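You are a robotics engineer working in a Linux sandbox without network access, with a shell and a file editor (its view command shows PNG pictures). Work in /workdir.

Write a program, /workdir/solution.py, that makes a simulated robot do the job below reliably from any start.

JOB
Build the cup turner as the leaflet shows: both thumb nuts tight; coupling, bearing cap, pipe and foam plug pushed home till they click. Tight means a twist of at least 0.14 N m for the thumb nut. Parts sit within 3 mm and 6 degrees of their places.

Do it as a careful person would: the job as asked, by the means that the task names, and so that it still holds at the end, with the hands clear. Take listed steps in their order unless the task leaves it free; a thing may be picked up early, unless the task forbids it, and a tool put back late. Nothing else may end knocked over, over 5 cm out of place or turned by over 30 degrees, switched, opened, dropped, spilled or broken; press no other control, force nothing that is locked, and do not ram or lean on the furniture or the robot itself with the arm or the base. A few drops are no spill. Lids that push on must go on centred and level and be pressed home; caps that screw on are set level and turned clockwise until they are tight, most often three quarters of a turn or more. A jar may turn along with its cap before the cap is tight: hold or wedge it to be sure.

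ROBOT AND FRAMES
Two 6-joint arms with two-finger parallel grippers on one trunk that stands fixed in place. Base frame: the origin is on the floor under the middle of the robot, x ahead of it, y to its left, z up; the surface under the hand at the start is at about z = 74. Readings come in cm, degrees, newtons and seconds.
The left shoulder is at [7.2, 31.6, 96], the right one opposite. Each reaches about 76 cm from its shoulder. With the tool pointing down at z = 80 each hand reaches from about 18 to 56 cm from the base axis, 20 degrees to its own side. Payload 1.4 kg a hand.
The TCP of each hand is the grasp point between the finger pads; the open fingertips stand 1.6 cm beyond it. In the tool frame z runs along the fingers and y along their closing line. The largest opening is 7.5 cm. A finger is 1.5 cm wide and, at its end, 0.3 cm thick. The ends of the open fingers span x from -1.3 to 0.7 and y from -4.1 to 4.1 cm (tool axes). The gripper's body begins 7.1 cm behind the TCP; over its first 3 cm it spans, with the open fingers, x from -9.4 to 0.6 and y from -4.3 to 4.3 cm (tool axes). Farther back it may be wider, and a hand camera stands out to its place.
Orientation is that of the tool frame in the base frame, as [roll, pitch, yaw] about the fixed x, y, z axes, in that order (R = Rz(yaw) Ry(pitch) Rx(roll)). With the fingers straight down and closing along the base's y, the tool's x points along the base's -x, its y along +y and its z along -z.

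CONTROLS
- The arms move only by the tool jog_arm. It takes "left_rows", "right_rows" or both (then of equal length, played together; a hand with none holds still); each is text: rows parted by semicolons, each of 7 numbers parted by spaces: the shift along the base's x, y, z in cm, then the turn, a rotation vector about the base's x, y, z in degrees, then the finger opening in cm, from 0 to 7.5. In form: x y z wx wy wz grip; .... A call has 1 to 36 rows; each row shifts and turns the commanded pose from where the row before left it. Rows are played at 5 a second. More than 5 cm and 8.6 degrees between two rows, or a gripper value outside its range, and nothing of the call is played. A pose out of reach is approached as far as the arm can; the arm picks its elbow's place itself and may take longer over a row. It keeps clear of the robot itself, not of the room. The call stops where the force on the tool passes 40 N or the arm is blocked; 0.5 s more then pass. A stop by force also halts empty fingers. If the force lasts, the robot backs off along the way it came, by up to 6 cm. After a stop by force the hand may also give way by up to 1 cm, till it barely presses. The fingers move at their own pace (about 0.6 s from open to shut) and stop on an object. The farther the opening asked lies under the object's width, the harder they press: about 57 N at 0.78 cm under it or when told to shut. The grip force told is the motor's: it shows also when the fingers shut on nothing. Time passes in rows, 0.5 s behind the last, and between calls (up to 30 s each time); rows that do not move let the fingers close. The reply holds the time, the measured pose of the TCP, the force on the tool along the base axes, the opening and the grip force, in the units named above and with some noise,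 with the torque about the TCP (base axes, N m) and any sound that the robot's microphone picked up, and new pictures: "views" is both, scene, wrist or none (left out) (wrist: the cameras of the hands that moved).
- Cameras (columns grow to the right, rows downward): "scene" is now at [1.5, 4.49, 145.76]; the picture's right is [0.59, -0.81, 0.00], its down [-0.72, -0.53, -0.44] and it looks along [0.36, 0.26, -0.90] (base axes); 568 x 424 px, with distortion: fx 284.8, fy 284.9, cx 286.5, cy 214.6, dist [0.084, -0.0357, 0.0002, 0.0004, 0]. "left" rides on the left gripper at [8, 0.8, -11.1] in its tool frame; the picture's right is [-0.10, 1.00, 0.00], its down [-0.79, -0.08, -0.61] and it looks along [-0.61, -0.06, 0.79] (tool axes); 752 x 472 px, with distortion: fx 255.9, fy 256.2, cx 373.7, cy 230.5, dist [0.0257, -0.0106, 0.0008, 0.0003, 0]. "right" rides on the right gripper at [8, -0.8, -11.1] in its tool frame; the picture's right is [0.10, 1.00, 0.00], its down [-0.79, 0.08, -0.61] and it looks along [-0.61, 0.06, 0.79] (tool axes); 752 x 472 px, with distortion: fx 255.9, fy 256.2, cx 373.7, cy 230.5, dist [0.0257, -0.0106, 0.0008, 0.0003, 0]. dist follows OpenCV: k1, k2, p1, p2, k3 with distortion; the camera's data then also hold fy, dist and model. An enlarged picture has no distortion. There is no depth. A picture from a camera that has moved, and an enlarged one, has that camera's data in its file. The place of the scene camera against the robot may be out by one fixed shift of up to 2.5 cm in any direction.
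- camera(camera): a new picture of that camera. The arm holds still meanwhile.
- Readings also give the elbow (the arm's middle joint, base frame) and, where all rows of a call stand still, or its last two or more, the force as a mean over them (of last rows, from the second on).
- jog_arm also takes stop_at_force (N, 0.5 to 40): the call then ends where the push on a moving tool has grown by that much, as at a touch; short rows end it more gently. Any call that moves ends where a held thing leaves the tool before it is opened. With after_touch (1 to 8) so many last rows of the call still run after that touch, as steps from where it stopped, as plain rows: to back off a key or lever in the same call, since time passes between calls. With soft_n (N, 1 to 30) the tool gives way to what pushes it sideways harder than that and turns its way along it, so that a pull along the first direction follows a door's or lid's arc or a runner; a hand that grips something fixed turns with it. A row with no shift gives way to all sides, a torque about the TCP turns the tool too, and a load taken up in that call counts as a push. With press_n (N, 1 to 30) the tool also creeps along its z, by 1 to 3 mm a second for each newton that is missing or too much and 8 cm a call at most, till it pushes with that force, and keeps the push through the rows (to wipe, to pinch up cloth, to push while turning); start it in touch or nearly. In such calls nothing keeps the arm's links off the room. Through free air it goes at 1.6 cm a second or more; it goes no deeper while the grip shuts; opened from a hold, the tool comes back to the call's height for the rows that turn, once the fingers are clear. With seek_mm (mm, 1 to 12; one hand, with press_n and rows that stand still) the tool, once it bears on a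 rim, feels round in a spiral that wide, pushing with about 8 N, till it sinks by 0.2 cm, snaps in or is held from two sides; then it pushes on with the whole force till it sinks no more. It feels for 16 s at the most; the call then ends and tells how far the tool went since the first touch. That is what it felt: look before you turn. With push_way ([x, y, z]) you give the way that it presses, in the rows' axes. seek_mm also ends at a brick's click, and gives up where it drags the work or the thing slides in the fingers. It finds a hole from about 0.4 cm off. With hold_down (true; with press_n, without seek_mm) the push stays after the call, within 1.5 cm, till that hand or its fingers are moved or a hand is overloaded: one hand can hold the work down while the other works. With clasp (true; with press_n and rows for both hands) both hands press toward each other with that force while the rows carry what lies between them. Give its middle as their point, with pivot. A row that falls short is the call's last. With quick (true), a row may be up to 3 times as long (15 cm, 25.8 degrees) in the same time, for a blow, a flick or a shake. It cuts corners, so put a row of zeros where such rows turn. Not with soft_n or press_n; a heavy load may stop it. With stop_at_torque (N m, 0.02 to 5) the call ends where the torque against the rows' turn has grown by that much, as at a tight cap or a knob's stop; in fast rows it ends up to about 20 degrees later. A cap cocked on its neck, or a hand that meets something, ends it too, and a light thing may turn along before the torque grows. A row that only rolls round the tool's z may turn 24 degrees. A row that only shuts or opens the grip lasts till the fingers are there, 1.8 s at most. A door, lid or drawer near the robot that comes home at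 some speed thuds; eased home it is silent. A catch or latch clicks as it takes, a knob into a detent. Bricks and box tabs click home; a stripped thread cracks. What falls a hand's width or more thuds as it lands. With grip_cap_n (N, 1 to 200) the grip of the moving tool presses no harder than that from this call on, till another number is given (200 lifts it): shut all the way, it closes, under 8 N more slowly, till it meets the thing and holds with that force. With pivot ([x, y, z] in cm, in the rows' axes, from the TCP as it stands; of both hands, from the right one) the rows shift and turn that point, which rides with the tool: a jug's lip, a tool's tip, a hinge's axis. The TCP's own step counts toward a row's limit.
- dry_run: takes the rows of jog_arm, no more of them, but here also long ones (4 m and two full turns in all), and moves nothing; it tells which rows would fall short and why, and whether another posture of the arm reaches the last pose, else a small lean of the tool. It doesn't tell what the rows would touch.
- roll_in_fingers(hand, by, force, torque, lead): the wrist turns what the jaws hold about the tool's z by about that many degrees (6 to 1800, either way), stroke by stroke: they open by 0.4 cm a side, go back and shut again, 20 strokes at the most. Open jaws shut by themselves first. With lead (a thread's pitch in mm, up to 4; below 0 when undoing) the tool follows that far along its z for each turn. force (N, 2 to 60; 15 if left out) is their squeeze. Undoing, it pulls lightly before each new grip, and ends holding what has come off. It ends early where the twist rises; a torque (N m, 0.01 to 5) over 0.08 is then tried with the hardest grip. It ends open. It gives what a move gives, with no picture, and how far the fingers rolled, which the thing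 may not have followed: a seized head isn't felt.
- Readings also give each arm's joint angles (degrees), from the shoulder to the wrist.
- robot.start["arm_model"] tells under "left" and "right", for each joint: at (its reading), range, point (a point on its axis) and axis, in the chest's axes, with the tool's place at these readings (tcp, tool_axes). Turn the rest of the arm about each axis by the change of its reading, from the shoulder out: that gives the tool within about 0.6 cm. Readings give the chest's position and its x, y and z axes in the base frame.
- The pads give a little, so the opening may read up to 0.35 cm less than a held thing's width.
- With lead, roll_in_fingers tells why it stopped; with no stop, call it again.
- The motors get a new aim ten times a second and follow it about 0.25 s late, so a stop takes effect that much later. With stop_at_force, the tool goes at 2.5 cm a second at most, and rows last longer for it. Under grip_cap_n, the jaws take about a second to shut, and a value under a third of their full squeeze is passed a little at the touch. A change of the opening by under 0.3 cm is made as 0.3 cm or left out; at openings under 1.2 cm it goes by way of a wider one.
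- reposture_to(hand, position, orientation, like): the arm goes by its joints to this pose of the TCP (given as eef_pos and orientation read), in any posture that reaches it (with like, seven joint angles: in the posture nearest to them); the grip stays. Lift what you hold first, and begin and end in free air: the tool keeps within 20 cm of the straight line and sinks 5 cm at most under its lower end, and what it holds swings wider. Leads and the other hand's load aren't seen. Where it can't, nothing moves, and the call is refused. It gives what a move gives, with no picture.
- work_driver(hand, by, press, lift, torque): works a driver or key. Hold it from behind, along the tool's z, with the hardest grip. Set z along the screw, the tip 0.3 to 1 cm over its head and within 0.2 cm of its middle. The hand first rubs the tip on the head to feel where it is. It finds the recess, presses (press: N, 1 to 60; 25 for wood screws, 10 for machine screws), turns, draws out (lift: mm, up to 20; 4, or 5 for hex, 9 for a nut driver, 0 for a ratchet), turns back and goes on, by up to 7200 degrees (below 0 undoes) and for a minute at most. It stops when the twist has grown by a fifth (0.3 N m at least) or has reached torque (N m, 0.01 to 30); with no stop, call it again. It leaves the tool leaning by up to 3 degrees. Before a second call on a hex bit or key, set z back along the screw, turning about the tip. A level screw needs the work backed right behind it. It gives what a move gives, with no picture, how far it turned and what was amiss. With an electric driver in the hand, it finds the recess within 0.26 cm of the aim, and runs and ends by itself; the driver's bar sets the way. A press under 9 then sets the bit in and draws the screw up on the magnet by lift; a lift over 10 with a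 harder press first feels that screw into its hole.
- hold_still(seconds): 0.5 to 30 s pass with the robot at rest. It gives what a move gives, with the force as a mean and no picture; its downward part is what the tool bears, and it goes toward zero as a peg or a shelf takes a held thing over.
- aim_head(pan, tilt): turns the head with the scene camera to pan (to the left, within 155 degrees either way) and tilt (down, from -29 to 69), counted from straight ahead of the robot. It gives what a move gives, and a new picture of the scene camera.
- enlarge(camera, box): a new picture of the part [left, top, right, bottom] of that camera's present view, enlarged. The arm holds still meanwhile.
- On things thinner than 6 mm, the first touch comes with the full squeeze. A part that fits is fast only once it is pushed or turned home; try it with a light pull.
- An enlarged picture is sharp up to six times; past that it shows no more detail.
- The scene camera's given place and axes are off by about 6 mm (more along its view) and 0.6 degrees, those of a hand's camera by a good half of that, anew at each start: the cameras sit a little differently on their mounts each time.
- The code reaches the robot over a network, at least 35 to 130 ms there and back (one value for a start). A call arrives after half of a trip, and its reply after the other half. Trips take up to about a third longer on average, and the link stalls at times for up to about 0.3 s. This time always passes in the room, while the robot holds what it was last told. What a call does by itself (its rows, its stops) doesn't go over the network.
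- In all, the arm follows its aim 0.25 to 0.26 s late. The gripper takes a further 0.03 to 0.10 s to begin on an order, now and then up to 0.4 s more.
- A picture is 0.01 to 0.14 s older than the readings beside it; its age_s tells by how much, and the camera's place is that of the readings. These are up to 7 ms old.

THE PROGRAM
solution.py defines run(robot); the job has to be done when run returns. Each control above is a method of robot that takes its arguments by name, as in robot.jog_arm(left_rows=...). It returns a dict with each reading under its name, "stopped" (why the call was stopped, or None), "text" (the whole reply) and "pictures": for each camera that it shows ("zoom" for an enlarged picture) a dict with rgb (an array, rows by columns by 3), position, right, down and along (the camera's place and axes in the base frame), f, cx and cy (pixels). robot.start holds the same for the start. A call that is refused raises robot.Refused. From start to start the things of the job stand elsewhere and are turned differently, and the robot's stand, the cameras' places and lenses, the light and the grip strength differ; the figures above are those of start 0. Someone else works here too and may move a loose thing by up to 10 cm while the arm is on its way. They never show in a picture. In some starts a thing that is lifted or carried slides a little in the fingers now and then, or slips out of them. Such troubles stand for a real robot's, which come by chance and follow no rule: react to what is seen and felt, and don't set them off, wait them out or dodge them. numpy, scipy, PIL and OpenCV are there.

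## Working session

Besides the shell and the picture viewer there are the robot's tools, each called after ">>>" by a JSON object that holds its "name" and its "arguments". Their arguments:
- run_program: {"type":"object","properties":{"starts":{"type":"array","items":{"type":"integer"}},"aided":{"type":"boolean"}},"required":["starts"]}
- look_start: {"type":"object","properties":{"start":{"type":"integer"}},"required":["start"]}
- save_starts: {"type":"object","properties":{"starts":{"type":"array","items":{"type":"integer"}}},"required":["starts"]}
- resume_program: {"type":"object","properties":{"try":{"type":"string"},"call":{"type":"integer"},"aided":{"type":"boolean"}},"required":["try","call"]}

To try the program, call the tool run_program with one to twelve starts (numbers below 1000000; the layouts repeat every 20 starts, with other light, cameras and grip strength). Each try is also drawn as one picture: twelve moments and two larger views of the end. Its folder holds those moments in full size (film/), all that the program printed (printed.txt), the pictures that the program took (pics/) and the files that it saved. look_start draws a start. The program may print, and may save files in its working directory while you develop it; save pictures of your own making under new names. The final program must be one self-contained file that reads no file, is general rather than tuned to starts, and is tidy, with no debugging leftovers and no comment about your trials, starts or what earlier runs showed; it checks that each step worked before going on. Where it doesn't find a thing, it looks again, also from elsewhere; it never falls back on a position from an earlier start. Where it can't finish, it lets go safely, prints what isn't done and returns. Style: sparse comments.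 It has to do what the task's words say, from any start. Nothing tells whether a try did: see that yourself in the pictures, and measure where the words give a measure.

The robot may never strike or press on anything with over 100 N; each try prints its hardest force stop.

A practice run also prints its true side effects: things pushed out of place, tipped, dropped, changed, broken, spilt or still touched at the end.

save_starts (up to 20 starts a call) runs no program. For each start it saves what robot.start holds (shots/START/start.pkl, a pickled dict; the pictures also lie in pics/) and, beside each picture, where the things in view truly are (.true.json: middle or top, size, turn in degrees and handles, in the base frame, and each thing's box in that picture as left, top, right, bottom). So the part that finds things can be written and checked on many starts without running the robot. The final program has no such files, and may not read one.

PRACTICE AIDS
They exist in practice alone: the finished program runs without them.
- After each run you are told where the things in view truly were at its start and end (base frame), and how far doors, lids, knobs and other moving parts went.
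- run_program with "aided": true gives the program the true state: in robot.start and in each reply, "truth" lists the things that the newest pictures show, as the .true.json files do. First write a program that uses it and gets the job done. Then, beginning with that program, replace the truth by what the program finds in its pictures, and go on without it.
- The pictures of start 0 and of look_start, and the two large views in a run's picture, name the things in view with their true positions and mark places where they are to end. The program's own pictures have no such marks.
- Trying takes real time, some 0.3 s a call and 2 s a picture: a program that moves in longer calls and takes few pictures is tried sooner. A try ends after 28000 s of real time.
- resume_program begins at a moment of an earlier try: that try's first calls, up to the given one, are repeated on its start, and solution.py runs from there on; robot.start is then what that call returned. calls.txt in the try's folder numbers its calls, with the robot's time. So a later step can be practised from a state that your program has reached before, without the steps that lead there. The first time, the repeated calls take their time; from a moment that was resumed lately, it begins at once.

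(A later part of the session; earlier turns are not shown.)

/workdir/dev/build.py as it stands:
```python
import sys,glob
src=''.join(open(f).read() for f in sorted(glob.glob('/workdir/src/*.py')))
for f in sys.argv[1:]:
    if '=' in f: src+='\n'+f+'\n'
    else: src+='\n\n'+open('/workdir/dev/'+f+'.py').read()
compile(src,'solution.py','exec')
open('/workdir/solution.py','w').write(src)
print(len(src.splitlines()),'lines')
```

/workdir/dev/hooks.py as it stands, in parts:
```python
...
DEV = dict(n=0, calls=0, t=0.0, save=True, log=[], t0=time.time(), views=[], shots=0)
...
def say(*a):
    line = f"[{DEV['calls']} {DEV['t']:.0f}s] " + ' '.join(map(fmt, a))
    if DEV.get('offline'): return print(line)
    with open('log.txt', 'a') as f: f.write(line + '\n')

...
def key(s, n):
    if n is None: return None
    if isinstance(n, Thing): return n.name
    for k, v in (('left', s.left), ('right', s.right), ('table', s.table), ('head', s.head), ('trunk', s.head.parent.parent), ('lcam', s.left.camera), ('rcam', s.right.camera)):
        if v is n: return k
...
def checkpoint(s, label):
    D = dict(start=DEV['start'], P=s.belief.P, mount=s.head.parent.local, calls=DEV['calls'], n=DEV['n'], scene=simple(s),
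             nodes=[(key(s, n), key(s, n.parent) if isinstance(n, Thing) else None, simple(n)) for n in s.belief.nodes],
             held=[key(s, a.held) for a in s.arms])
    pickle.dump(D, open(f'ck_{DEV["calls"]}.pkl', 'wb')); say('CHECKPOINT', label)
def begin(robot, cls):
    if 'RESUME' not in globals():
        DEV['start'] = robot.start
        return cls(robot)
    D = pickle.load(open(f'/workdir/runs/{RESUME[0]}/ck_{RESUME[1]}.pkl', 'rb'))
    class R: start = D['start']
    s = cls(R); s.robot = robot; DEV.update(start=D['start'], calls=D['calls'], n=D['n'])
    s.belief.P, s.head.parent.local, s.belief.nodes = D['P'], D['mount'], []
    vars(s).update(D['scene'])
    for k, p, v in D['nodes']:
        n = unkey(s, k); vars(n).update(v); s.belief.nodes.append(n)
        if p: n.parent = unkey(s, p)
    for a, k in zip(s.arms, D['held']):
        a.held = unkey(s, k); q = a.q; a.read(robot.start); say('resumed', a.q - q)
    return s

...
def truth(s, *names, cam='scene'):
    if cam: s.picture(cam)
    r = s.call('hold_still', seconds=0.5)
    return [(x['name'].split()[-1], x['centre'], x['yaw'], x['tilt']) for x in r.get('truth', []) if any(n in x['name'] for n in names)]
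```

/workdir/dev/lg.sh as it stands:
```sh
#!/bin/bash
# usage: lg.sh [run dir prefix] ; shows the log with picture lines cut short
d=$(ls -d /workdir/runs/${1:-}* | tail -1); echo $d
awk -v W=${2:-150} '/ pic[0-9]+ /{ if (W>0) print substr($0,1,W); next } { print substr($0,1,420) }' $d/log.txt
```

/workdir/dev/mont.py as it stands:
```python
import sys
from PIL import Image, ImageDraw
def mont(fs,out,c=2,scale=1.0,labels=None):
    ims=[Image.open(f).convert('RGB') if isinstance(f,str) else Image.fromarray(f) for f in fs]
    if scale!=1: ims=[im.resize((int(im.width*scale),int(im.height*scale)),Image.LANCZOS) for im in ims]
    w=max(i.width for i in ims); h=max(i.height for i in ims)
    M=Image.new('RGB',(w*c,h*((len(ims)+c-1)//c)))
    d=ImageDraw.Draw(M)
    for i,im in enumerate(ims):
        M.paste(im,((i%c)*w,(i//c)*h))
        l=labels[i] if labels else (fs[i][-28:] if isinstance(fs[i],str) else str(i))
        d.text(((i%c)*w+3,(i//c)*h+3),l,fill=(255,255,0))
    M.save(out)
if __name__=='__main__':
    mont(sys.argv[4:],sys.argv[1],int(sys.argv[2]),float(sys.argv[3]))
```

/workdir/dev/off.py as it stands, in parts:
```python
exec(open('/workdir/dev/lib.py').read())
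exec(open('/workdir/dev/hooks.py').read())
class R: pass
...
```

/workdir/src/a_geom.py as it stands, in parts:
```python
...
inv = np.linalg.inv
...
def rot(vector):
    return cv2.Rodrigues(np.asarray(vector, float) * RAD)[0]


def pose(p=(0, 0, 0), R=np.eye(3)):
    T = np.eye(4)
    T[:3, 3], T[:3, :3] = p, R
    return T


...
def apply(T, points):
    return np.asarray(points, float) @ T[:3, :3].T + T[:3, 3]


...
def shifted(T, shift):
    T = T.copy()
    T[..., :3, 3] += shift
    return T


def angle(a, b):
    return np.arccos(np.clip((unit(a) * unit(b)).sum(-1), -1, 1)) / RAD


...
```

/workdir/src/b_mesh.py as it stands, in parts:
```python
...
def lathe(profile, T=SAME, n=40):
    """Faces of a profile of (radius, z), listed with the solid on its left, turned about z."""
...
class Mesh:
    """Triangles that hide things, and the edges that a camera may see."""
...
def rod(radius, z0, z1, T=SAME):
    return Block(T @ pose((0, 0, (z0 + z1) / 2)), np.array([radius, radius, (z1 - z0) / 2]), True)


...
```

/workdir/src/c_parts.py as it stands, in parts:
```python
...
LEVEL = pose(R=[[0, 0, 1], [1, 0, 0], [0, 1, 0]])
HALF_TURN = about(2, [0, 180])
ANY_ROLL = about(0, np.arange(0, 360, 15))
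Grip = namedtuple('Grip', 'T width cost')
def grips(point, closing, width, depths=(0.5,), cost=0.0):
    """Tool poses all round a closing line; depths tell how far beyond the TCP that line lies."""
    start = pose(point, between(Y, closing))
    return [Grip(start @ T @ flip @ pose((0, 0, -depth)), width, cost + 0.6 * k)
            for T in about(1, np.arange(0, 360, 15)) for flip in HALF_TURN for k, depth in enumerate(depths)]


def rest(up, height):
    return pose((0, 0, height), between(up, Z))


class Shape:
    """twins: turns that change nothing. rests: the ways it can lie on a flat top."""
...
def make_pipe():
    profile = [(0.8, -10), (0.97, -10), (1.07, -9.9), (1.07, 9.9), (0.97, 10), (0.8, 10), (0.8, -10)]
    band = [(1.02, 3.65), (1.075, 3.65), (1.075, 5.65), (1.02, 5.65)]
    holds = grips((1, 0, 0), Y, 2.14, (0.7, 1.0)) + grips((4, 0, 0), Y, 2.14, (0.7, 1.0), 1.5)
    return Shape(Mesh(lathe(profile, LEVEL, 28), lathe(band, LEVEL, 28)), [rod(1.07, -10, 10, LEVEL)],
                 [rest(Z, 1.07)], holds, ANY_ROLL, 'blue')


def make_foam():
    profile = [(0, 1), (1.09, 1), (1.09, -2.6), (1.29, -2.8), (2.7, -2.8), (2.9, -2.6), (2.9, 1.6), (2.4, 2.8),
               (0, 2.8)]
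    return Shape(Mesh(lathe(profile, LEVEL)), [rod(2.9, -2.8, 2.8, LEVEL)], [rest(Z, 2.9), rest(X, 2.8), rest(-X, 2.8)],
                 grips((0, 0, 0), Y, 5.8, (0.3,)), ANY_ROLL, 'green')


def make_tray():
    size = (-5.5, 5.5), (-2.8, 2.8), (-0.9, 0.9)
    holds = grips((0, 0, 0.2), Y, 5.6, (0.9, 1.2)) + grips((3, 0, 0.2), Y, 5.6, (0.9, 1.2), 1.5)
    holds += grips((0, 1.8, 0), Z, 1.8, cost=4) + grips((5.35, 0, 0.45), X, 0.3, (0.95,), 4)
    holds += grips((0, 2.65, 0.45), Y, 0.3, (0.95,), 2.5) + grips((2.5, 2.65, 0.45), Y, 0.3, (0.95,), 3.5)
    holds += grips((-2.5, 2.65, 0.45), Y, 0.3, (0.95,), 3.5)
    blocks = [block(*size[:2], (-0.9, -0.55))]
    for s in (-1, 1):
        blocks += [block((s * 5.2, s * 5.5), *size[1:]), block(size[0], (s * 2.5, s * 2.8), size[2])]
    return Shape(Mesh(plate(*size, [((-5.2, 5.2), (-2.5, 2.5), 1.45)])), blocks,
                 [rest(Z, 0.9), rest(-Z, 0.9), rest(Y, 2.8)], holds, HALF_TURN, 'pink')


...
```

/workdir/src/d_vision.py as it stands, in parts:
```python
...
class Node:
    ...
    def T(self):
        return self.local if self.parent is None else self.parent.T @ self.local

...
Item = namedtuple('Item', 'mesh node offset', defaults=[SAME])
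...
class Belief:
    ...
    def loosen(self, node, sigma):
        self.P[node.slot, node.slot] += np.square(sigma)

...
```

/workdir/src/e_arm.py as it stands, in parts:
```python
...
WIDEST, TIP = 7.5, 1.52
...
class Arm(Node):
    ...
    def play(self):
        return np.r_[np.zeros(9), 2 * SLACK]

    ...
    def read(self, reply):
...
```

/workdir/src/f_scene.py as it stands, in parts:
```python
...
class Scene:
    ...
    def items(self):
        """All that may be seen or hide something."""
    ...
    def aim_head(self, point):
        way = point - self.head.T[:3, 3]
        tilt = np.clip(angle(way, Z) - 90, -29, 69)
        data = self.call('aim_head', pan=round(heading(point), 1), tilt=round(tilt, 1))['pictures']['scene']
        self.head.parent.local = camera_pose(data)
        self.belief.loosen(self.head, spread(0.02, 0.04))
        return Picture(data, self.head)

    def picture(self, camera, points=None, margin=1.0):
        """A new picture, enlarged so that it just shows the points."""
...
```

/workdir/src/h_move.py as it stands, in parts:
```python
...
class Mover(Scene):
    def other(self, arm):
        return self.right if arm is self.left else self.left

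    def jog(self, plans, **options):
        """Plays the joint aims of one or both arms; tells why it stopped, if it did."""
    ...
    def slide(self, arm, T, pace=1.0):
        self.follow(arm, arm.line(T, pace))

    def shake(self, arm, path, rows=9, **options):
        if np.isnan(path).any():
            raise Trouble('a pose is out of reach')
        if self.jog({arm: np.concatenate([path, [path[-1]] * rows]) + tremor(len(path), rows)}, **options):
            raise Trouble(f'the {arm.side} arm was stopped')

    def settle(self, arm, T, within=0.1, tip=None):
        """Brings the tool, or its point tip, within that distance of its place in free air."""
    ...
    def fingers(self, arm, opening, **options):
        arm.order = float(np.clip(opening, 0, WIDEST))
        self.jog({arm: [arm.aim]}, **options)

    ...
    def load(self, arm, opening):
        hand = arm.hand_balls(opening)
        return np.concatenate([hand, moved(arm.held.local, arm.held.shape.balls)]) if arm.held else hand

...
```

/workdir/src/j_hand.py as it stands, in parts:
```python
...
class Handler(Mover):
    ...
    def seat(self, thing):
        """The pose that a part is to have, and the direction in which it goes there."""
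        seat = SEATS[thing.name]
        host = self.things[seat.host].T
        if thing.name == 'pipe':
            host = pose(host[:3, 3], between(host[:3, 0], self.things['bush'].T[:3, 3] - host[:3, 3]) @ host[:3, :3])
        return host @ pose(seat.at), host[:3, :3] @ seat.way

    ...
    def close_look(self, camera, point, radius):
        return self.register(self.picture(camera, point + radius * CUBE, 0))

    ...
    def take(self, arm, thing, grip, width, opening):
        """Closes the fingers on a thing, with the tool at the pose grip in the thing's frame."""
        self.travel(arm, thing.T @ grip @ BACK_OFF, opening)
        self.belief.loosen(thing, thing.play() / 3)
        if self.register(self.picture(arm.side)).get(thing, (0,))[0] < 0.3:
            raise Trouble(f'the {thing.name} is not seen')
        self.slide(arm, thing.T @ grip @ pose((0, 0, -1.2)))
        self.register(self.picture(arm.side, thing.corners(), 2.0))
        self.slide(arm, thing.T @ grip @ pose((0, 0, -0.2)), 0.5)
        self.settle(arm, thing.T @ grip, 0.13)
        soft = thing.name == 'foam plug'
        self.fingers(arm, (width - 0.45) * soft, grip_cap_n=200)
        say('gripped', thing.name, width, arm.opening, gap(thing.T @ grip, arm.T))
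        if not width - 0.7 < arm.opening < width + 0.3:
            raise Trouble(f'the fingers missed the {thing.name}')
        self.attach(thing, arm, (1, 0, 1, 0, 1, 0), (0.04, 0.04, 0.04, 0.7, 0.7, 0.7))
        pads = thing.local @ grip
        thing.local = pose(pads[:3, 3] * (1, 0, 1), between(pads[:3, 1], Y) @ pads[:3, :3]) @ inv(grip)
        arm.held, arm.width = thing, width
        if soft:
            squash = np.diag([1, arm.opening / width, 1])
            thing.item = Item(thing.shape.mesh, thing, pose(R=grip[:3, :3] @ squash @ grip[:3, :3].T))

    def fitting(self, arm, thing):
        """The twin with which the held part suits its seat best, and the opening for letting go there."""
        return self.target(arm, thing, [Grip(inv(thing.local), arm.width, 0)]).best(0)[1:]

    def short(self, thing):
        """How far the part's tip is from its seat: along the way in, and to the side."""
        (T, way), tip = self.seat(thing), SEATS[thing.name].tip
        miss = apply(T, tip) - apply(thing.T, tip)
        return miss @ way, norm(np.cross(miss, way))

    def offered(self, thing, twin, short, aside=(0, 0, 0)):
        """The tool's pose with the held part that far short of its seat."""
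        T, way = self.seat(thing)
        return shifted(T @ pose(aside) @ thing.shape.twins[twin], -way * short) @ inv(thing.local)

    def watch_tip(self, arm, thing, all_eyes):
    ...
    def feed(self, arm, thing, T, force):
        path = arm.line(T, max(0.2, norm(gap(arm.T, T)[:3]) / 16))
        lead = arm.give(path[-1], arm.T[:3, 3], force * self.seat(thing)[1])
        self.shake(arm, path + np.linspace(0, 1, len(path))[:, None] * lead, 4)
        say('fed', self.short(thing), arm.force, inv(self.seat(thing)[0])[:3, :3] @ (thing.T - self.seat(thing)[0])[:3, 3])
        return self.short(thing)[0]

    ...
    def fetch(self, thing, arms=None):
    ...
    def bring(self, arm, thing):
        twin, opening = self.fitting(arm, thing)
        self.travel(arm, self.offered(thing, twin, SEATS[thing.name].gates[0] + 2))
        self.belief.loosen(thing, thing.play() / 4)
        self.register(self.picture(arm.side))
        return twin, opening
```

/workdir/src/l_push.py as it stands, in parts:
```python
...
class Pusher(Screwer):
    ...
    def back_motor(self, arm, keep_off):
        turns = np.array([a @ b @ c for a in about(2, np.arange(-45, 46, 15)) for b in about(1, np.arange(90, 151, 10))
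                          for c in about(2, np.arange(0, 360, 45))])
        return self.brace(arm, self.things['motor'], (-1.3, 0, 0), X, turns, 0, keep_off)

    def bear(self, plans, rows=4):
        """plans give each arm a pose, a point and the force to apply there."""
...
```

View /tmp/a.png

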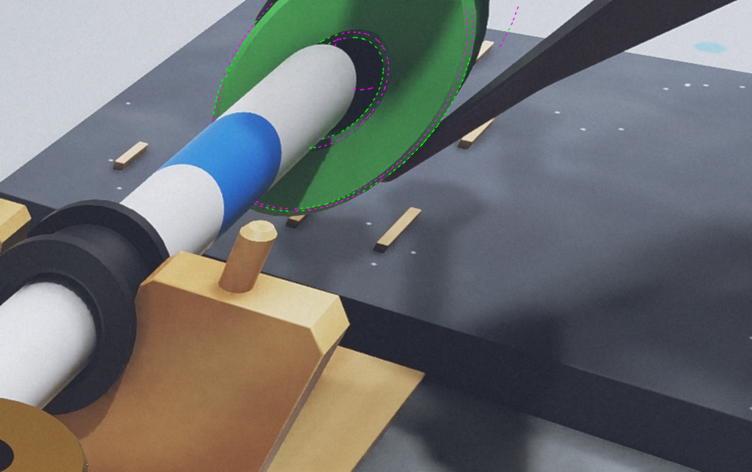

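```bash
cd /workdir; python - <<'E'
p='src/c_parts.py'; s=open(p).read()
s=s.replace("band = [(1.02, 3.65), (1.075, 3.65), (1.075, 5.65), (1.02, 5.65)]","band = [(1.02, 2.7), (1.075, 2.7), (1.075, 5.7), (1.02, 5.7)]")
s=s.replace("grips((0, 0, 0), Y, 5.8, (0.3,)), ANY_ROLL, 'green')","[Grip(g.T @ pose((0.9, 0, 0)), 5.8, 0) for g in grips((-0.5, 0, 0), Y, 5.8, (-0.7,))], ANY_ROLL, 'green')")
open(p,'w').write(s)
p='dev/hooks.py'; s=open(p).read()
s=s.replace("held=[key(s, a.held) for a in s.arms])","held=[key(s, a.held) for a in s.arms], offsets={k: t.item.offset for k, t in s.things.items()})")
s=s.replace("    for a, k in zip(s.arms, D['held']):","    for k, o in D.get('offsets', {}).items(): s.things[k].item = Item(s.things[k].shape.mesh, s.things[k], o)\n    for a, k in zip(s.arms, D['held']):")
open(p,'w').write(s)
E
cat > dev/t3.py <<'E'
def main(robot):
    s = begin(robot, Pusher); T = s.things
    L, R = s.arms
    keys = ('foam', 'banded')
    p = T['foam plug']
    arm = s.fetch(p, [R]); say(p.T[:3, 3], truth(s, *keys, cam='right'), arm.opening, DEV['last']['right_grasp_force'])
    twin, opening = s.bring(arm, p)
    brace = s.back_motor(s.other(arm), ())
    say(p.T[:3, 3], truth(s, *keys, cam='right'))
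    checkpoint(s, 'foam ready')
    s.aim_head(T['bush'].T[:3, 3])
    s.slide(arm, s.offered(p, twin, 4.3), 0.6)
    s.belief.loosen(p, p.play() / 3)
    s.close_look('right', p.T[:3, 3], 5)
    s.watch_tip(arm, p, True)
    s.settle(arm, s.offered(p, twin, 4.1), 0.08)
    say(p.T[:3, 3], truth(s, *keys, cam='right'))
    for d in (3.6, 3.3, 3.0, 2.6, 2.2, 1.6, 1.0, 0.4, -0.2):
        s.feed(arm, p, s.offered(p, twin, d), 0.5)
        say(d, p.T[:3, 3], truth(s, *keys, cam='right'))
        s.belief.loosen(p, p.play() / 2)
        s.close_look('right', p.T[:3, 3], 5)
        say('seen', s.short(p), angle(p.T[:3, 0], T['pipe'].T[:3, 0]), p.local[:3, 3])
        if s.short(p)[0] > d + 0.9 or angle(p.T[:3, 0], T['pipe'].T[:3, 0]) > 8: break
    s.picture('left')
    s.shake(arm, arm.q[None], 3)
    s.fingers(arm, 7.5)
    say(truth(s, *keys, cam='right'))
    checkpoint(s, 'foam let go')
E
python dev/build.py hooks t3 "RESUME=('027_start0',421)"
```

```text
1746 lines
```

>>> {"name": "resume_program", "arguments": {"try": "027_start0", "call": 421, "aided": true}}

```text
start 0: the program ran to its end; ended at 945 s after 50 calls; force stops 0; side effects: none; picture: runs/030_start0/film.png
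truly, at the start (base frame, cm): turner base middle [32.5, 30.0, 75.0], turned -90.0 degrees; motor upright middle [37.2, 70.3, 81.0], turned -89.0 degrees; pipe upright middle [37.4, 63.3, 80.0], turned -89.0 degrees; drip tray middle [19.7, 11.2, 76.7], turned 67.0 degrees; geared motor middle [37.6, 55.2, 79.0], turned 97.0 degrees; clamp bar middle [45.1, 72.1, 76.4], turned -4.0 degrees; bearing bush middle [31.6, -8.9, 77.6], turned -95.0 degrees; thumb nut middle [31.1, 59.6, 76.4], turned 131.0 degrees; thumb nut middle [29.8, 47.2, 74.6], turned 6.0 degrees; shaft coupling middle [31.8, -1.8, 77.1], turned 89.0 degrees; bearing cap middle [19.9, 66.8, 76.4], turned 180.0 degrees; banded pipe middle [39.8, -0.5, 76.8], turned -95.0 degrees; green foam plug middle [31.9, 6.4, 78.6], turned -91.0 degrees; motor parts board middle [31.4, 62.2, 75.4], turned -89.0 degrees; pipe parts board middle [30.3, -0.3, 75.0], turned -91.0 degrees; purple t-shirt middle [35.1, -39.0, 76.8], its own corners (two of the hem, then the upper outer ends) [[33.3, -45.3, 74.2], [42.0, -42.4, 74.2], [44.7, -39.4, 74.1], [26.9, -43.4, 74.1]], the middle of its top edge [37.2, -29.0, 74.2], 20% lying open
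truly, at the end (base frame, cm): turner base middle [32.4, 30.1, 75.0], turned -90.0 degrees; motor upright middle [32.3, 41.6, 81.3], turned -90.0 degrees; pipe upright middle [32.4, 30.6, 80.3], turned -89.0 degrees; drip tray middle [32.5, 21.7, 76.6], turned -90.0 degrees; geared motor middle [32.3, 40.9, 83.6], turned 103.0 degrees; clamp bar middle [32.3, 41.7, 86.6], turned -90.0 degrees; bearing bush middle [32.4, 30.6, 83.6], turned -179.0 degrees; thumb nut middle [36.0, 41.6, 87.8], turned 116.0 degrees; thumb nut middle [28.6, 41.6, 87.8], turned -98.0 degrees; shaft coupling middle [32.4, 38.3, 83.6], turned 13.0 degrees; banded pipe middle [32.5, 28.3, 83.5], turned 1.0 degrees; green foam plug middle [33.6, 13.0, 78.2], turned 108.0 degrees; pipe parts board middle [30.3, -0.3, 75.0], turned -91.0 degrees; motor parts board middle [31.4, 62.2, 75.4], turned -89.0 degrees; cup turner leaflet middle [64.1, 27.6, 87.3], turned -89.0 degrees
done 80s real, cpu 10
```

```bash
cd /workdir; dev/lg.sh 030 0; grep -o "pic[0-9]* [a-z]* \|foam:[^ ]*" runs/030*/log.txt | tr '\n' ' '
```

```text
/workdir/runs/030_start0
[421 0s] resumed [-0.03  0.01 -0.05  0.08  0.02 -0.05]
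[421 0s] resumed [-0.01  0.05 -0.01 -0.05 -0.   -0.01]
[421 0s] foam plug plan (7.79) ([ 0.19 -0.    0.91] [ 0.    0.25 -0.97] [ 0.47  0.26 -0.84] (1.52 12 7.50) (6.27 14 6.70))
[430 894s]     jog_arm stopped in row 1 (right hand): the held thing left the tool; the commanded pose is now the measured one
[430 894s] gripped foam plug 5.80 5.32 [-0.04 -0.04 -0.06 -0.09 -0.01 -0.08]
[433 897s] [30.98  6.35 82.16] ((pipe (32.40 28.20 83.50) 1.00 90) (plug (31.70 6.20 82.30) -118.00 89)) 5.30 1.70
[435 899s] brace 7.06 [ 0.65 -0.67 -0.36] [ 0.25 -0.25  0.93] [ 4.6   2.08  4.91 10.42 11.18 -3.62]
[440 908s] [31.83 13.47 83.56] ((pipe (32.40 28.20 83.50) 1.00 90) (plug (32.50 13.40 83.80) 4.00 91))
[440 908s] CHECKPOINT foam ready
[450 923s] [31.85 15.26 83.2 ] ((pipe (32.40 28.20 83.50) 1.00 90) (plug (32.40 15.30 83.30) 1.00 90))
[451 925s] fed (3.57 0.21) [-1.1 -4.3 -0.9] [ 3.57 -0.14  0.13]
[453 926s] 3.60 [31.74 15.77 83.36] ((pipe (32.40 28.20 83.50) 1.00 90) (plug (32.30 15.70 83.60) -1.00 90))
[454 926s] seen (3.62 0.17) 1.07 [-0.31 -0.01 -0.97]
[455 929s] fed (3.40 0.10) [0.1 0.1 0.1] [ 3.4  -0.09  0.06]
[457 930s] 3.30 [31.79 15.95 83.29] ((pipe (32.40 28.30 83.50) 1.00 90) (plug (32.50 15.80 83.30) 7.00 93))
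[458 930s] seen (3.52 0.08) 2.44 [-0.21  0.   -0.88]
[459 933s] fed (3.19 0.06) [ 0.3 -0.7  1.1] [3.19 0.04 0.04]
[461 934s] 3.00 [31.92 16.16 83.27] ((pipe (32.50 28.40 83.60) 1.00 90) (plug (32.70 15.90 83.30) 14.00 96))
[462 934s] seen (3.46 0.12) 5.59 [ 0.07  0.   -0.76]
[463 939s] fed (2.53 0.43) [ 1.1  1.4 -0.1] [2.53 0.12 0.4 ]
[465 940s] 2.60 [32.01 16.81 83.63] ((pipe (32.50 28.40 83.60) 1.00 90) (plug (33.00 15.90 83.20) 24.00 99))
[466 940s] seen (3.44 0.30) 10.52 [ 0.99 -0.02 -0.17]
[471 945s] ((pipe (32.50 28.30 83.50) 1.00 90) (plug (33.60 13.00 78.20) 108.00 149))
[471 945s] CHECKPOINT foam let go
pic66 right  foam:0.59/82(0.23) pic67 right  foam:0.63/213(0.14) pic68 right  foam:0.54/102(0.13) pic69 left  foam:0.36/38(0.23) pic70 right  foam:0.61/139(0.05) pic71 right  foam:0.59/103(0.00) pic72 right  foam:0.54/138(0.04) pic73 right  foam:0.56/138(0.13) pic74 right  foam:0.60/136(0.31) pic75 right  foam:0.45/131(1.09) 
```

```bash
cd /workdir; cat > dev/t3.py <<'E'
def main(robot):
    s = begin(robot, Pusher); T = s.things
    L, R = s.arms; arm = R
    keys = ('foam', 'banded')
    p = T['foam plug']
    twin, opening = s.fitting(arm, p)
    s.slide(arm, s.offered(p, twin, 4.3), 0.6)
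    s.belief.loosen(p, p.play() / 3)
    s.close_look('right', p.T[:3, 3], 5)
    s.watch_tip(arm, p, True)
    s.settle(arm, s.offered(p, twin, 4.1), 0.08)
    say(p.T[:3, 3], truth(s, *keys, cam='right'))
    for d in (3.6, 3.3, 3.0, 2.6, 2.2, 1.6, 1.0, 0.4, -0.2):
        s.feed(arm, p, s.offered(p, twin, d), 0.5)
        if d == 3.6:
            say(truth(s, *keys, cam=None))
            s.fingers(arm, OPEN)
            G = inv(p.local)[:3, :3]; p.item = Item(p.shape.mesh, p, pose(R=G @ np.diag([1, min(1, arm.opening / 5.8), 1]) @ G.T))
        say(d, p.T[:3, 3], truth(s, *keys, cam='right'), arm.opening, DEV['last']['right_grasp_force'])
        s.belief.loosen(p, p.play() / 2)
        s.close_look('right', p.T[:3, 3], 5)
        say('seen', s.short(p), angle(p.T[:3, 0], T['pipe'].T[:3, 0]), p.local[:3, 3])
        if s.short(p)[0] > d + 0.9 or angle(p.T[:3, 0], T['pipe'].T[:3, 0]) > 8: break
    s.picture('left')
    s.shake(arm, arm.q[None], 3)
    s.fingers(arm, 7.5)
    say(truth(s, *keys, cam='right'))
    checkpoint(s, 'foam let go')
E
python dev/build.py hooks t3 "RESUME=('030_start0',440)" OPEN=5.72
```

```text
1747 lines
```

>>> {"name": "resume_program", "arguments": {"try": "030_start0", "call": 440, "aided": true}}

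```text
start 0: the program ran to its end; ended at 972 s after 51 calls; force stops 0; side effects: none; picture: runs/031_start0/film.png
truly, at the start (base frame, cm): turner base middle [32.5, 30.0, 75.0], turned -90.0 degrees; motor upright middle [37.2, 70.3, 81.0], turned -89.0 degrees; pipe upright middle [37.4, 63.3, 80.0], turned -89.0 degrees; drip tray middle [19.7, 11.2, 76.7], turned 67.0 degrees; geared motor middle [37.6, 55.2, 79.0], turned 97.0 degrees; clamp bar middle [45.1, 72.1, 76.4], turned -4.0 degrees; bearing bush middle [31.6, -8.9, 77.6], turned -95.0 degrees; thumb nut middle [31.1, 59.6, 76.4], turned 131.0 degrees; thumb nut middle [29.8, 47.2, 74.6], turned 6.0 degrees; shaft coupling middle [31.8, -1.8, 77.1], turned 89.0 degrees; bearing cap middle [19.9, 66.8, 76.4], turned 180.0 degrees; banded pipe middle [39.8, -0.5, 76.8], turned -95.0 degrees; green foam plug middle [31.9, 6.4, 78.6], turned -91.0 degrees; motor parts board middle [31.4, 62.2, 75.4], turned -89.0 degrees; pipe parts board middle [30.3, -0.3, 75.0], turned -91.0 degrees; purple t-shirt middle [35.1, -39.0, 76.8], its own corners (two of the hem, then the upper outer ends) [[33.3, -45.3, 74.2], [42.0, -42.4, 74.2], [44.7, -39.4, 74.1], [26.9, -43.4, 74.1]], the middle of its top edge [37.2, -29.0, 74.2], 20% lying open
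truly, at the end (base frame, cm): turner base middle [32.4, 30.1, 75.0], turned -90.0 degrees; motor upright middle [32.3, 41.6, 81.3], turned -90.0 degrees; pipe upright middle [32.4, 30.6, 80.3], turned -89.0 degrees; drip tray middle [32.5, 21.7, 76.6], turned -90.0 degrees; geared motor middle [32.3, 40.9, 83.6], turned 130.0 degrees; clamp bar middle [32.3, 41.7, 86.6], turned -90.0 degrees; bearing bush middle [32.4, 30.6, 83.6], turned -180.0 degrees; thumb nut middle [36.0, 41.7, 87.8], turned 116.0 degrees; thumb nut middle [28.6, 41.6, 87.8], turned -98.0 degrees; shaft coupling middle [32.3, 38.3, 83.6], turned -10.0 degrees; banded pipe middle [32.3, 28.3, 83.6], turned -1.0 degrees; green foam plug middle [34.3, 17.9, 80.8], turned 92.0 degrees; motor parts board middle [31.4, 62.2, 75.4], turned -89.0 degrees; pipe parts board middle [30.3, -0.3, 75.0], turned -91.0 degrees; cup turner leaflet middle [64.1, 27.6, 87.3], turned -89.0 degrees
done 96s real, cpu 20
```

```bash
cd /workdir; dev/lg.sh 031 0; grep -o "pic[0-9]* [a-z]* \|foam:[^ ]*" runs/031*/log.txt | tr '\n' ' '
```

```text
/workdir/runs/031_start0
[440 0s] resumed [-0.03  0.04 -0.    0.01  0.02 -0.06]
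[440 0s] resumed [-0.01  0.07 -0.08  0.   -0.01 -0.01]
[448 921s] [31.91 15.22 83.25] ((pipe (32.40 28.20 83.50) 1.00 90) (plug (32.40 15.30 83.40) 1.00 90))
[449 923s] fed (3.46 0.46) [0.2 1.  0. ] [3.46 0.08 0.42]
[450 924s] ((pipe (32.50 28.30 83.70) 0.00 90) (plug (32.50 15.80 83.80) -1.00 90))
[453 926s] 3.60 [31.97 15.87 83.64] ((pipe (32.50 28.20 83.50) 1.00 90) (plug (34.10 16.00 80.90) 126.00 129)) 5.74 1.20
[454 926s] seen (3.44 0.41) 0.73 [-0.33 -0.02 -0.93]
[455 930s] fed (2.86 0.50) [-1.4 -3.9  0. ] [2.86 0.02 0.45]
[457 931s] 3.30 [31.91 16.47 83.69] ((pipe (32.50 28.20 83.50) 1.00 90) (plug (34.10 16.60 81.00) 126.00 127)) 5.72 0.50
[458 931s] seen (2.84 0.55) 1.15 [-0.33 -0.02 -0.93]
[459 935s] fed (2.60 0.51) [0.4 0.1 0.1] [2.6  0.01 0.47]
[461 936s] 3.00 [31.9  16.73 83.71] ((pipe (32.50 28.30 83.50) 1.00 90) (plug (34.20 16.80 81.00) 124.00 125)) 5.72 0.50
[462 936s] seen (2.58 0.53) 0.98 [-0.33 -0.02 -0.94]
[463 940s] fed (2.42 0.56) [0.3 0.  1.2] [2.42 0.17 0.5 ]
[465 941s] 2.60 [32.06 16.92 83.74] ((pipe (32.50 28.30 83.50) 1.00 90) (plug (34.30 17.00 81.10) 119.00 129)) 5.72 0.90
[466 941s] seen (2.37 0.56) 0.78 [-0.33 -0.02 -0.94]
[467 945s] fed (1.95 0.79) [-1.  -1.9  0.4] [1.95 0.11 0.73]
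[469 946s] 2.20 [32.   17.38 83.97] ((pipe (32.60 28.30 83.60) 1.00 90) (plug (34.40 17.30 81.10) 114.00 136)) 5.72 0.60
[470 946s] seen (1.96 0.79) 1.07 [-0.33 -0.02 -0.94]
[471 950s] fed (1.23 0.85) [ 0.1 -1.6  0.7] [1.23 0.08 0.79]
[473 951s] 1.60 [31.98 18.1  84.04] ((pipe (32.60 28.30 83.60) 1.00 90) (plug (34.40 17.80 81.00) 109.00 142)) 5.72 0.40
[474 951s] seen (1.19 0.85) 1.22 [-0.32 -0.02 -0.94]
[475 956s] fed (0.50 0.81) [-0.9 -2.4  0.6] [0.5  0.   0.75]
[477 957s] 1.00 [31.9  18.83 84.01] ((pipe (32.40 28.30 83.70) 0.00 90) (plug (34.40 17.90 80.90) 101.00 147)) 5.72 0.20
[478 957s] seen (0.54 0.83) 1.14 [-0.32 -0.02 -0.94]
[479 962s] fed (-0.03 0.97) [-2.1 -6.2 -0.6] [-0.03  0.08  0.9 ]
[481 963s] 0.40 [31.93 19.35 84.14] ((pipe (32.40 28.30 83.70) -1.00 90) (plug (34.50 18.00 80.90) 100.00 147)) 5.71 0.00
[482 963s] seen (-0.06 1.02) 1.36 [-0.32 -0.02 -0.94]
[483 966s] fed (-0.74 0.98) [0.9 2.5 0.3] [-0.74  0.12  0.89]
[485 968s] -0.20 [31.94 20.06 84.13] ((pipe (32.30 28.30 83.60) -1.00 90) (plug (34.30 17.90 80.80) 92.00 149)) 5.71 0.00
[486 968s] seen (-0.77 0.93) 1.66 [-0.32 -0.02 -0.94]
[491 972s] ((pipe (32.30 28.30 83.60) -1.00 90) (plug (34.30 17.90 80.80) 92.00 149))
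[491 972s] CHECKPOINT foam let go
pic70 right  foam:0.57/139(0.05) pic71 right  foam:0.60/103(0.00) pic72 right  foam:0.15/140(0.00) pic73 right  foam:0.15/127(0.00) pic74 right  foam:0.14/126(0.00) pic75 right  foam:0.16/150(0.00) pic76 right  foam:0.16/136(0.00) pic77 right  foam:0.16/136(0.00) pic78 right  foam:0.33/104(0.00) pic79 right  foam:0.30/122(0.00) pic80 right  foam:0.27/142(0.00) 
```

```bash
cd /workdir; cat > dev/t3.py <<'E'
def main(robot):
    s = begin(robot, Pusher); T = s.things
    L, R = s.arms; arm = R
    keys = ('foam', 'banded', 'coupling')
    p = T['foam plug']
    twin, opening = s.fitting(arm, p)
    for o in OPEN:
        s.fingers(arm, o); s.fingers(arm, o)
        G = inv(p.local)[:3, :3]; p.item = Item(p.shape.mesh, p, pose(R=G @ np.diag([1, min(1, arm.opening / 5.8), 1]) @ G.T))
        s.belief.loosen(p, p.play())
        s.close_look('right', p.T[:3, 3], 5)
        say(arm.opening, DEV['last']['right_grasp_force'], p.local[:3, 3], p.T[:3, 3], truth(s, 'foam', cam=None))
    s.slide(arm, s.offered(p, twin, 4.3), 0.6)
    s.belief.loosen(p, p.play() / 3)
    s.close_look('right', p.T[:3, 3], 5)
    s.watch_tip(arm, p, True)
    s.settle(arm, s.offered(p, twin, 4.1), 0.08)
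    say(p.T[:3, 3], truth(s, *keys, cam='right'))
    TL = shifted(L.T, -0.4 * Y); force = 1
    for k in range(20):
        way = s.seat(p)[1]
        short = s.short(p)[0]
        s.bear({R: (s.offered(p, twin, short - 0.15), p.T[:3, 3], force * way), L: (TL, apply(L.T, (0, 0, TIP)), -(force - 1) * way)})
        say(force, s.short(p), truth(s, *keys, cam='right'), arm.opening, R.force, L.force)
        s.belief.loosen(p, p.play() / 2)
        s.close_look('right', p.T[:3, 3], 5)
        say('seen', s.short(p), angle(p.T[:3, 0], T['pipe'].T[:3, 0]), p.local[:3, 3])
        if angle(p.T[:3, 0], T['pipe'].T[:3, 0]) > 8 or s.sounds or force > 14: break
        force += 1.5 * (short - s.short(p)[0] < 0.3)
    s.picture('left')
    s.bear({R: (R.T, p.T[:3, 3], 0 * way), L: (TL, apply(L.T, (0, 0, TIP)), 0 * way)})
    s.fingers(arm, 7.5)
    say(truth(s, *keys, cam='right'))
    checkpoint(s, 'foam let go')
E
python dev/build.py hooks t3 "RESUME=('030_start0',440)" "OPEN=(4.5,3.7,3.0)"
```

```text
1753 lines
```

>>> {"name": "resume_program", "arguments": {"try": "030_start0", "call": 440, "aided": true}}

```text
start 0: the program ran to its end; ended at 940 s after 27 calls; force stops 0; side effects: ct motor is still touched; picture: runs/032_start0/film.png
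truly, at the start (base frame, cm): turner base middle [32.5, 30.0, 75.0], turned -90.0 degrees; motor upright middle [37.2, 70.3, 81.0], turned -89.0 degrees; pipe upright middle [37.4, 63.3, 80.0], turned -89.0 degrees; drip tray middle [19.7, 11.2, 76.7], turned 67.0 degrees; geared motor middle [37.6, 55.2, 79.0], turned 97.0 degrees; clamp bar middle [45.1, 72.1, 76.4], turned -4.0 degrees; bearing bush middle [31.6, -8.9, 77.6], turned -95.0 degrees; thumb nut middle [31.1, 59.6, 76.4], turned 131.0 degrees; thumb nut middle [29.8, 47.2, 74.6], turned 6.0 degrees; shaft coupling middle [31.8, -1.8, 77.1], turned 89.0 degrees; bearing cap middle [19.9, 66.8, 76.4], turned 180.0 degrees; banded pipe middle [39.8, -0.5, 76.8], turned -95.0 degrees; green foam plug middle [31.9, 6.4, 78.6], turned -91.0 degrees; motor parts board middle [31.4, 62.2, 75.4], turned -89.0 degrees; pipe parts board middle [30.3, -0.3, 75.0], turned -91.0 degrees; purple t-shirt middle [35.1, -39.0, 76.8], its own corners (two of the hem, then the upper outer ends) [[33.3, -45.3, 74.2], [42.0, -42.4, 74.2], [44.7, -39.4, 74.1], [26.9, -43.4, 74.1]], the middle of its top edge [37.2, -29.0, 74.2], 20% lying open
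truly, at the end (base frame, cm): turner base middle [32.4, 30.1, 75.0], turned -90.0 degrees; motor upright middle [32.3, 41.5, 81.4], turned -90.0 degrees; pipe upright middle [32.4, 30.6, 80.4], turned -89.0 degrees; drip tray middle [32.5, 21.7, 76.6], turned -90.0 degrees; geared motor middle [32.3, 40.7, 83.6], turned 91.0 degrees; clamp bar middle [32.3, 41.4, 86.6], turned -90.0 degrees; bearing bush middle [32.4, 30.5, 83.6], turned -180.0 degrees; thumb nut middle [36.0, 41.3, 87.8], turned 115.0 degrees; thumb nut middle [28.6, 41.3, 87.9], turned -98.0 degrees; shaft coupling middle [32.3, 38.1, 83.5], turned 8.0 degrees; banded pipe middle [32.4, 28.1, 83.5], turned 1.0 degrees; green foam plug middle [51.9, 21.8, 76.9], turned -146.0 degrees; pipe parts board middle [30.3, -0.3, 75.0], turned -91.0 degrees; motor parts board middle [31.4, 62.2, 75.4], turned -89.0 degrees; cup turner leaflet middle [64.1, 27.6, 87.3], turned -89.0 degrees
done 33s real, cpu 12
```

```bash
cd /workdir; dev/lg.sh 032 0; grep -o "pic[0-9]* [a-z]* \|foam:[^ ]*" runs/032*/log.txt | tr '\n' ' '
```

```text
/workdir/runs/032_start0
[440 0s] resumed [-0.03  0.04 -0.    0.01  0.02 -0.06]
[440 0s] resumed [-0.01  0.07 -0.08  0.   -0.01 -0.01]
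[441 912s]     jog_arm stopped in row 1 (right hand): the held thing left the tool; the commanded pose is now the measured one
[444 915s] 4.49 0.00 [-0.36 -0.02 -0.9 ] [31.9  13.5  83.61] ((plug (51.90 21.80 76.90) -146.00 90))
[448 919s] 3.70 0.10 [-0.36 -0.02 -0.9 ] [31.91 13.5  83.61] ((plug (51.90 21.80 76.90) -146.00 90))
[452 924s] 2.99 0.10 [-0.36 -0.02 -0.9 ] [31.88 13.52 83.62] ((plug (51.90 21.80 76.90) -146.00 90))
[458 932s] [31.8  15.25 83.24] ((coupling (32.30 38.20 83.60) 9.00 90) (pipe (32.40 28.20 83.50) 1.00 90) (plug (51.90 21.80 76.90) -146.00 90))
[461 934s] 1 (3.44 0.25) ((coupling (32.30 38.10 83.50) 6.00 90) (pipe (32.40 28.10 83.50) 1.00 90) (plug (51.90 21.80 76.90) -146.00 90)) 2.99 [0.6 0.6 0.1] [-0.1  0.3 -0.5]
[462 934s] seen (3.35 0.25) 1.42 [-0.36 -0.02 -0.9 ]
[467 940s] ((coupling (32.30 38.10 83.50) 8.00 90) (pipe (32.40 28.10 83.50) 1.00 90) (plug (51.90 21.80 76.90) -146.00 90))
[467 940s] CHECKPOINT foam let go
pic70 right  foam:0.17/108(0.00) pic71 right  foam:0.18/105(0.00) pic72 right  foam:0.27/111(0.00) pic73 right  foam:0.18/110(0.00) pic74 right  foam:0.25/59(0.00) pic75 right  foam:0.25/104(0.00) 
```

```bash
cd /workdir; python - <<'E'
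import pickle
for run in ('032_start0','031_start0','030_start0'):
    L=pickle.load(open(f'runs/{run}/log.pkl','rb'))
    for i,(n,k,r) in enumerate(L[:14]):
        if 't' in r: print(i,n,{a:b for a,b in k.items() if 'rows' not in a and a!='views'},r['t'],r['right_gripper_width'],r['right_grasp_force'], r['right_eef_pos'], r.get('heard'), r['stopped'], [ (x['centre']) for x in r.get('truth',[]) if 'foam' in x['name']])
    print()
E
ls runs/032_start0/film; python dev/mont.py /tmp/m.png 2 1 runs/030_start0/v067.jpg runs/030_start0/v070.jpg runs/030_start0/v073.jpg runs/030_start0/v075.jpg
```

```text
0 jog_arm {} 911.5 5.48 2.9 [32.69, 14.03, 83.77] None stopped in row 1 (right hand): the held thing left the tool; the commanded pose is now the measured one []
1 jog_arm {} 912.2 4.49 0.0 [32.67, 14.05, 83.79] None None []
3 hold_still {'seconds': 0.5} 915.0 4.49 0.1 [32.66, 14.06, 83.8] None None []
4 jog_arm {} 915.8 3.7 0.1 [32.69, 14.04, 83.79] None None []
5 jog_arm {} 916.5 3.7 0.1 [32.69, 14.04, 83.79] None None []
7 hold_still {'seconds': 0.5} 919.3 3.7 0.0 [32.69, 14.04, 83.79] None None []
8 jog_arm {} 920.2 2.99 0.0 [32.66, 14.06, 83.79] None None []
9 jog_arm {} 921.0 2.99 0.1 [32.66, 14.06, 83.79] None None []
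11 hold_still {'seconds': 0.5} 923.5 2.99 0.0 [32.65, 14.07, 83.79] None None []
12 jog_arm {} 924.6 2.99 0.0 [32.51, 15.56, 83.31] None None []

0 jog_arm {} 911.4 5.3 0.7 [32.64, 15.49, 83.4] None None []
3 jog_arm {} 914.9 5.3 0.3 [32.5, 15.73, 83.07] None None []
4 jog_arm {} 917.4 5.3 0.4 [32.42, 15.65, 83.27] None None []
5 jog_arm {} 920.0 5.3 0.4 [32.62, 15.81, 83.4] None None []
7 hold_still {'seconds': 0.5} 921.1 5.3 1.0 [32.61, 15.81, 83.4] None None []
8 jog_arm {} 923.1 5.3 0.2 [32.67, 16.47, 83.81] None None []
9 hold_still {'seconds': 0.5} 924.1 5.3 0.2 [32.66, 16.47, 83.8] None None []
10 jog_arm {} 925.1 5.72 1.0 [32.67, 16.47, 83.8] None None []
12 hold_still {'seconds': 0.5} 926.2 5.74 1.2 [32.67, 16.48, 83.8] None None []

0 jog_arm {} 881.1 3.08 0.0 [29.56, 26.01, 88.74] None None []
1 jog_arm {} 884.4 7.5 0.2 [31.72, 6.13, 82.77] None None []
3 jog_arm {} 886.2 7.5 0.0 [31.81, 6.75, 79.81] None None []
5 jog_arm {} 887.9 7.5 0.1 [31.61, 6.87, 78.44] None None []
6 jog_arm {} 890.4 7.5 0.2 [31.62, 7.09, 78.1] None None []
7 jog_arm {} 893.0 7.5 0.0 [31.65, 6.9, 78.15] None None []
8 jog_arm {'grip_cap_n': 200} 894.1 5.32 0.9 [31.63, 6.9, 78.13] None stopped in row 1 (right hand): the held thing left the tool; the commanded pose is now the measured one []
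9 jog_arm {} 895.8 5.3 0.5 [31.49, 6.74, 81.83] None None []
11 hold_still {'seconds': 0.5} 896.9 5.3 1.7 [31.52, 6.73, 81.82] None None []
12 jog_arm {} 899.0 5.3 0.3 [32.6, 13.98, 83.74] None None []

00_907s.png
01_907s.png
02_907s.png
03_907s.png
04_907s.png
05_907s.png
06_940s.png
07_940s.png
08_940s.png
09_940s.png
10_940s.png
11_940s.png
```

View /tmp/m.png

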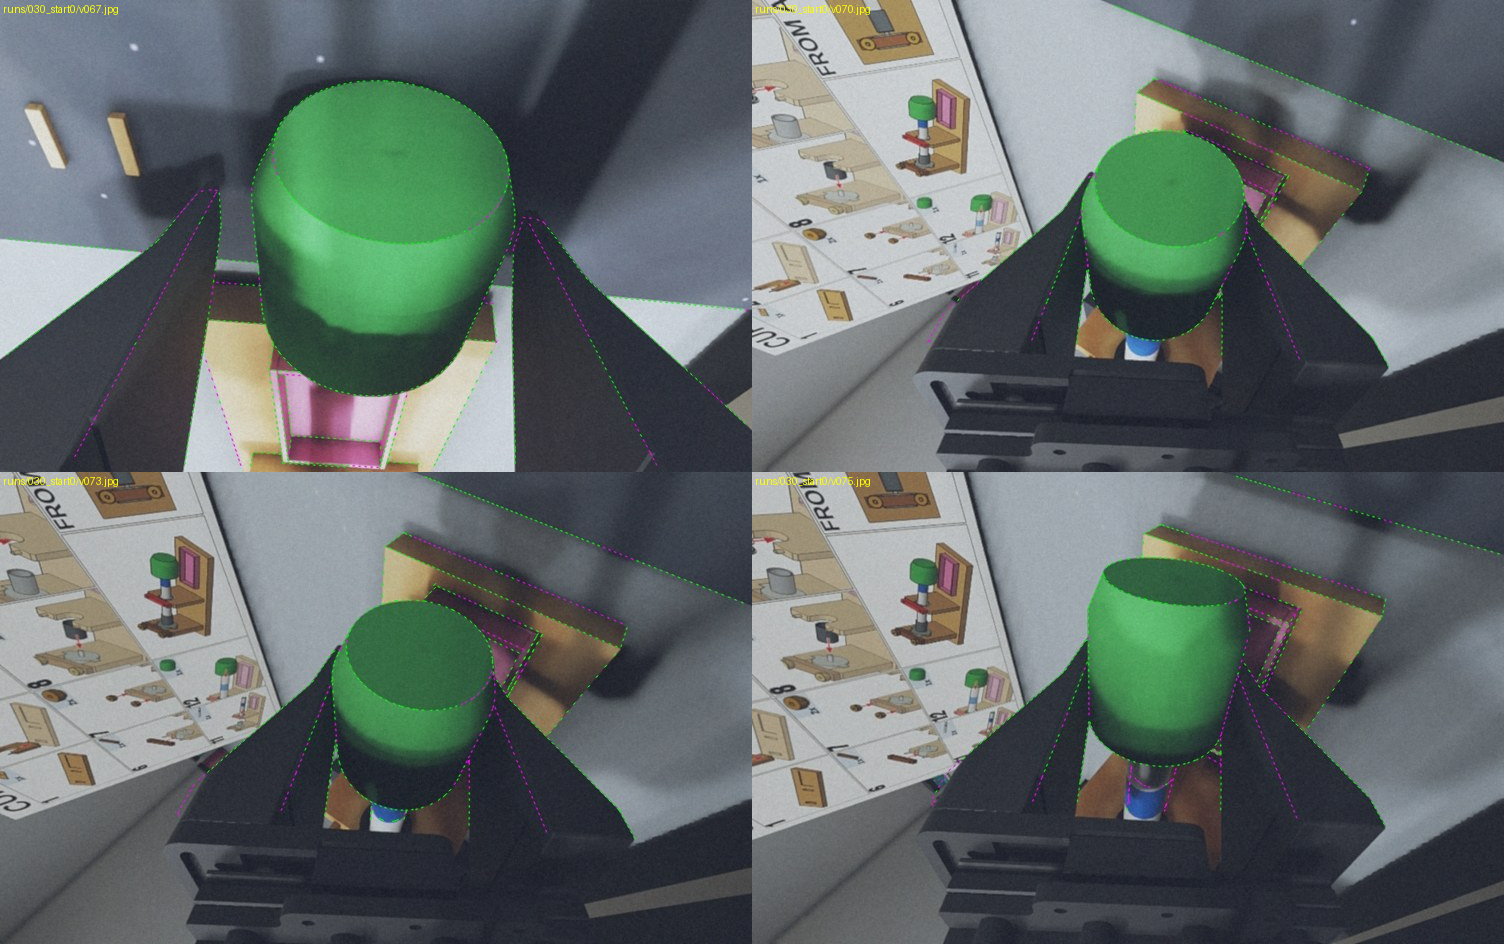

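```bash
cd /workdir; python - <<'E'
p='src/c_parts.py'; s=open(p).read()
a=s.index("    return Shape(Mesh(lathe(profile, LEVEL)), [rod(2.9"); b=s.index("def make_tray")
s=s[:a]+"""    holds = [Grip(pose((0, 0, 2.9), rot(90 * Z) @ rot(180 * Y)) @ flip, 5.6, 0) for flip in HALF_TURN]
    return Shape(Mesh(lathe(profile, LEVEL)), [rod(2.9, -2.8, 2.8, LEVEL)], [rest(Z, 2.9), rest(X, 2.8), rest(-X, 2.8)],
                 holds, ANY_ROLL, 'green')


"""+s[b:]
open(p,'w').write(s)
p='src/j_hand.py'; s=open(p).read()
s=s.replace("        self.fingers(arm, (width - 0.45) * soft, grip_cap_n=200)\n","        self.fingers(arm, (width - 1.2) * soft, grip_cap_n=200)\n        if soft:\n            self.jog({arm: [arm.aim] * 5})\n")
s=s.replace("width - 0.7 <","width - 0.7 - soft <")
open(p,'w').write(s)
E
cat > dev/t3.py <<'E'
def main(robot):
    s = begin(robot, Pusher); T = s.things
    L, R = s.arms
    keys = ('foam', 'banded')
    p = T['foam plug']
    arm = s.fetch(p, [R]); say(p.T[:3, 3], truth(s, *keys, cam='right'), arm.opening, DEV['last']['right_grasp_force'])
    twin, opening = s.bring(arm, p)
    brace = s.back_motor(s.other(arm), ())
    say(p.T[:3, 3], truth(s, *keys, cam='right'))
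    checkpoint(s, 'foam ready')
    s.aim_head(T['bush'].T[:3, 3])
    s.slide(arm, s.offered(p, twin, 3.8), 0.6)
    s.belief.loosen(p, p.play() / 3)
    s.close_look('right', p.T[:3, 3], 5)
    s.watch_tip(arm, p, True)
    s.settle(arm, s.offered(p, twin, 3.5), 0.08)
    say(p.T[:3, 3], truth(s, *keys, cam='right'))
    for d in (3.0, 2.6, 2.2, 1.6, 1.0):
        s.feed(arm, p, s.offered(p, twin, d), 0.5)
        say(d, p.T[:3, 3], truth(s, *keys, cam='right'))
        s.belief.loosen(p, p.play() / 2)
        s.close_look('right', p.T[:3, 3], 5)
        say('seen', s.short(p), angle(p.T[:3, 0], T['pipe'].T[:3, 0]), p.local[:3, 3])
        if s.short(p)[0] > d + 0.9 or angle(p.T[:3, 0], T['pipe'].T[:3, 0]) > 8: break
    s.picture('left')
    s.shake(arm, arm.q[None], 3)
    s.fingers(arm, 7.5)
    say(truth(s, *keys, cam='right'))
    checkpoint(s, 'foam let go')
E
python dev/build.py hooks t3 "RESUME=('027_start0',421)"
```

```text
1749 lines
```

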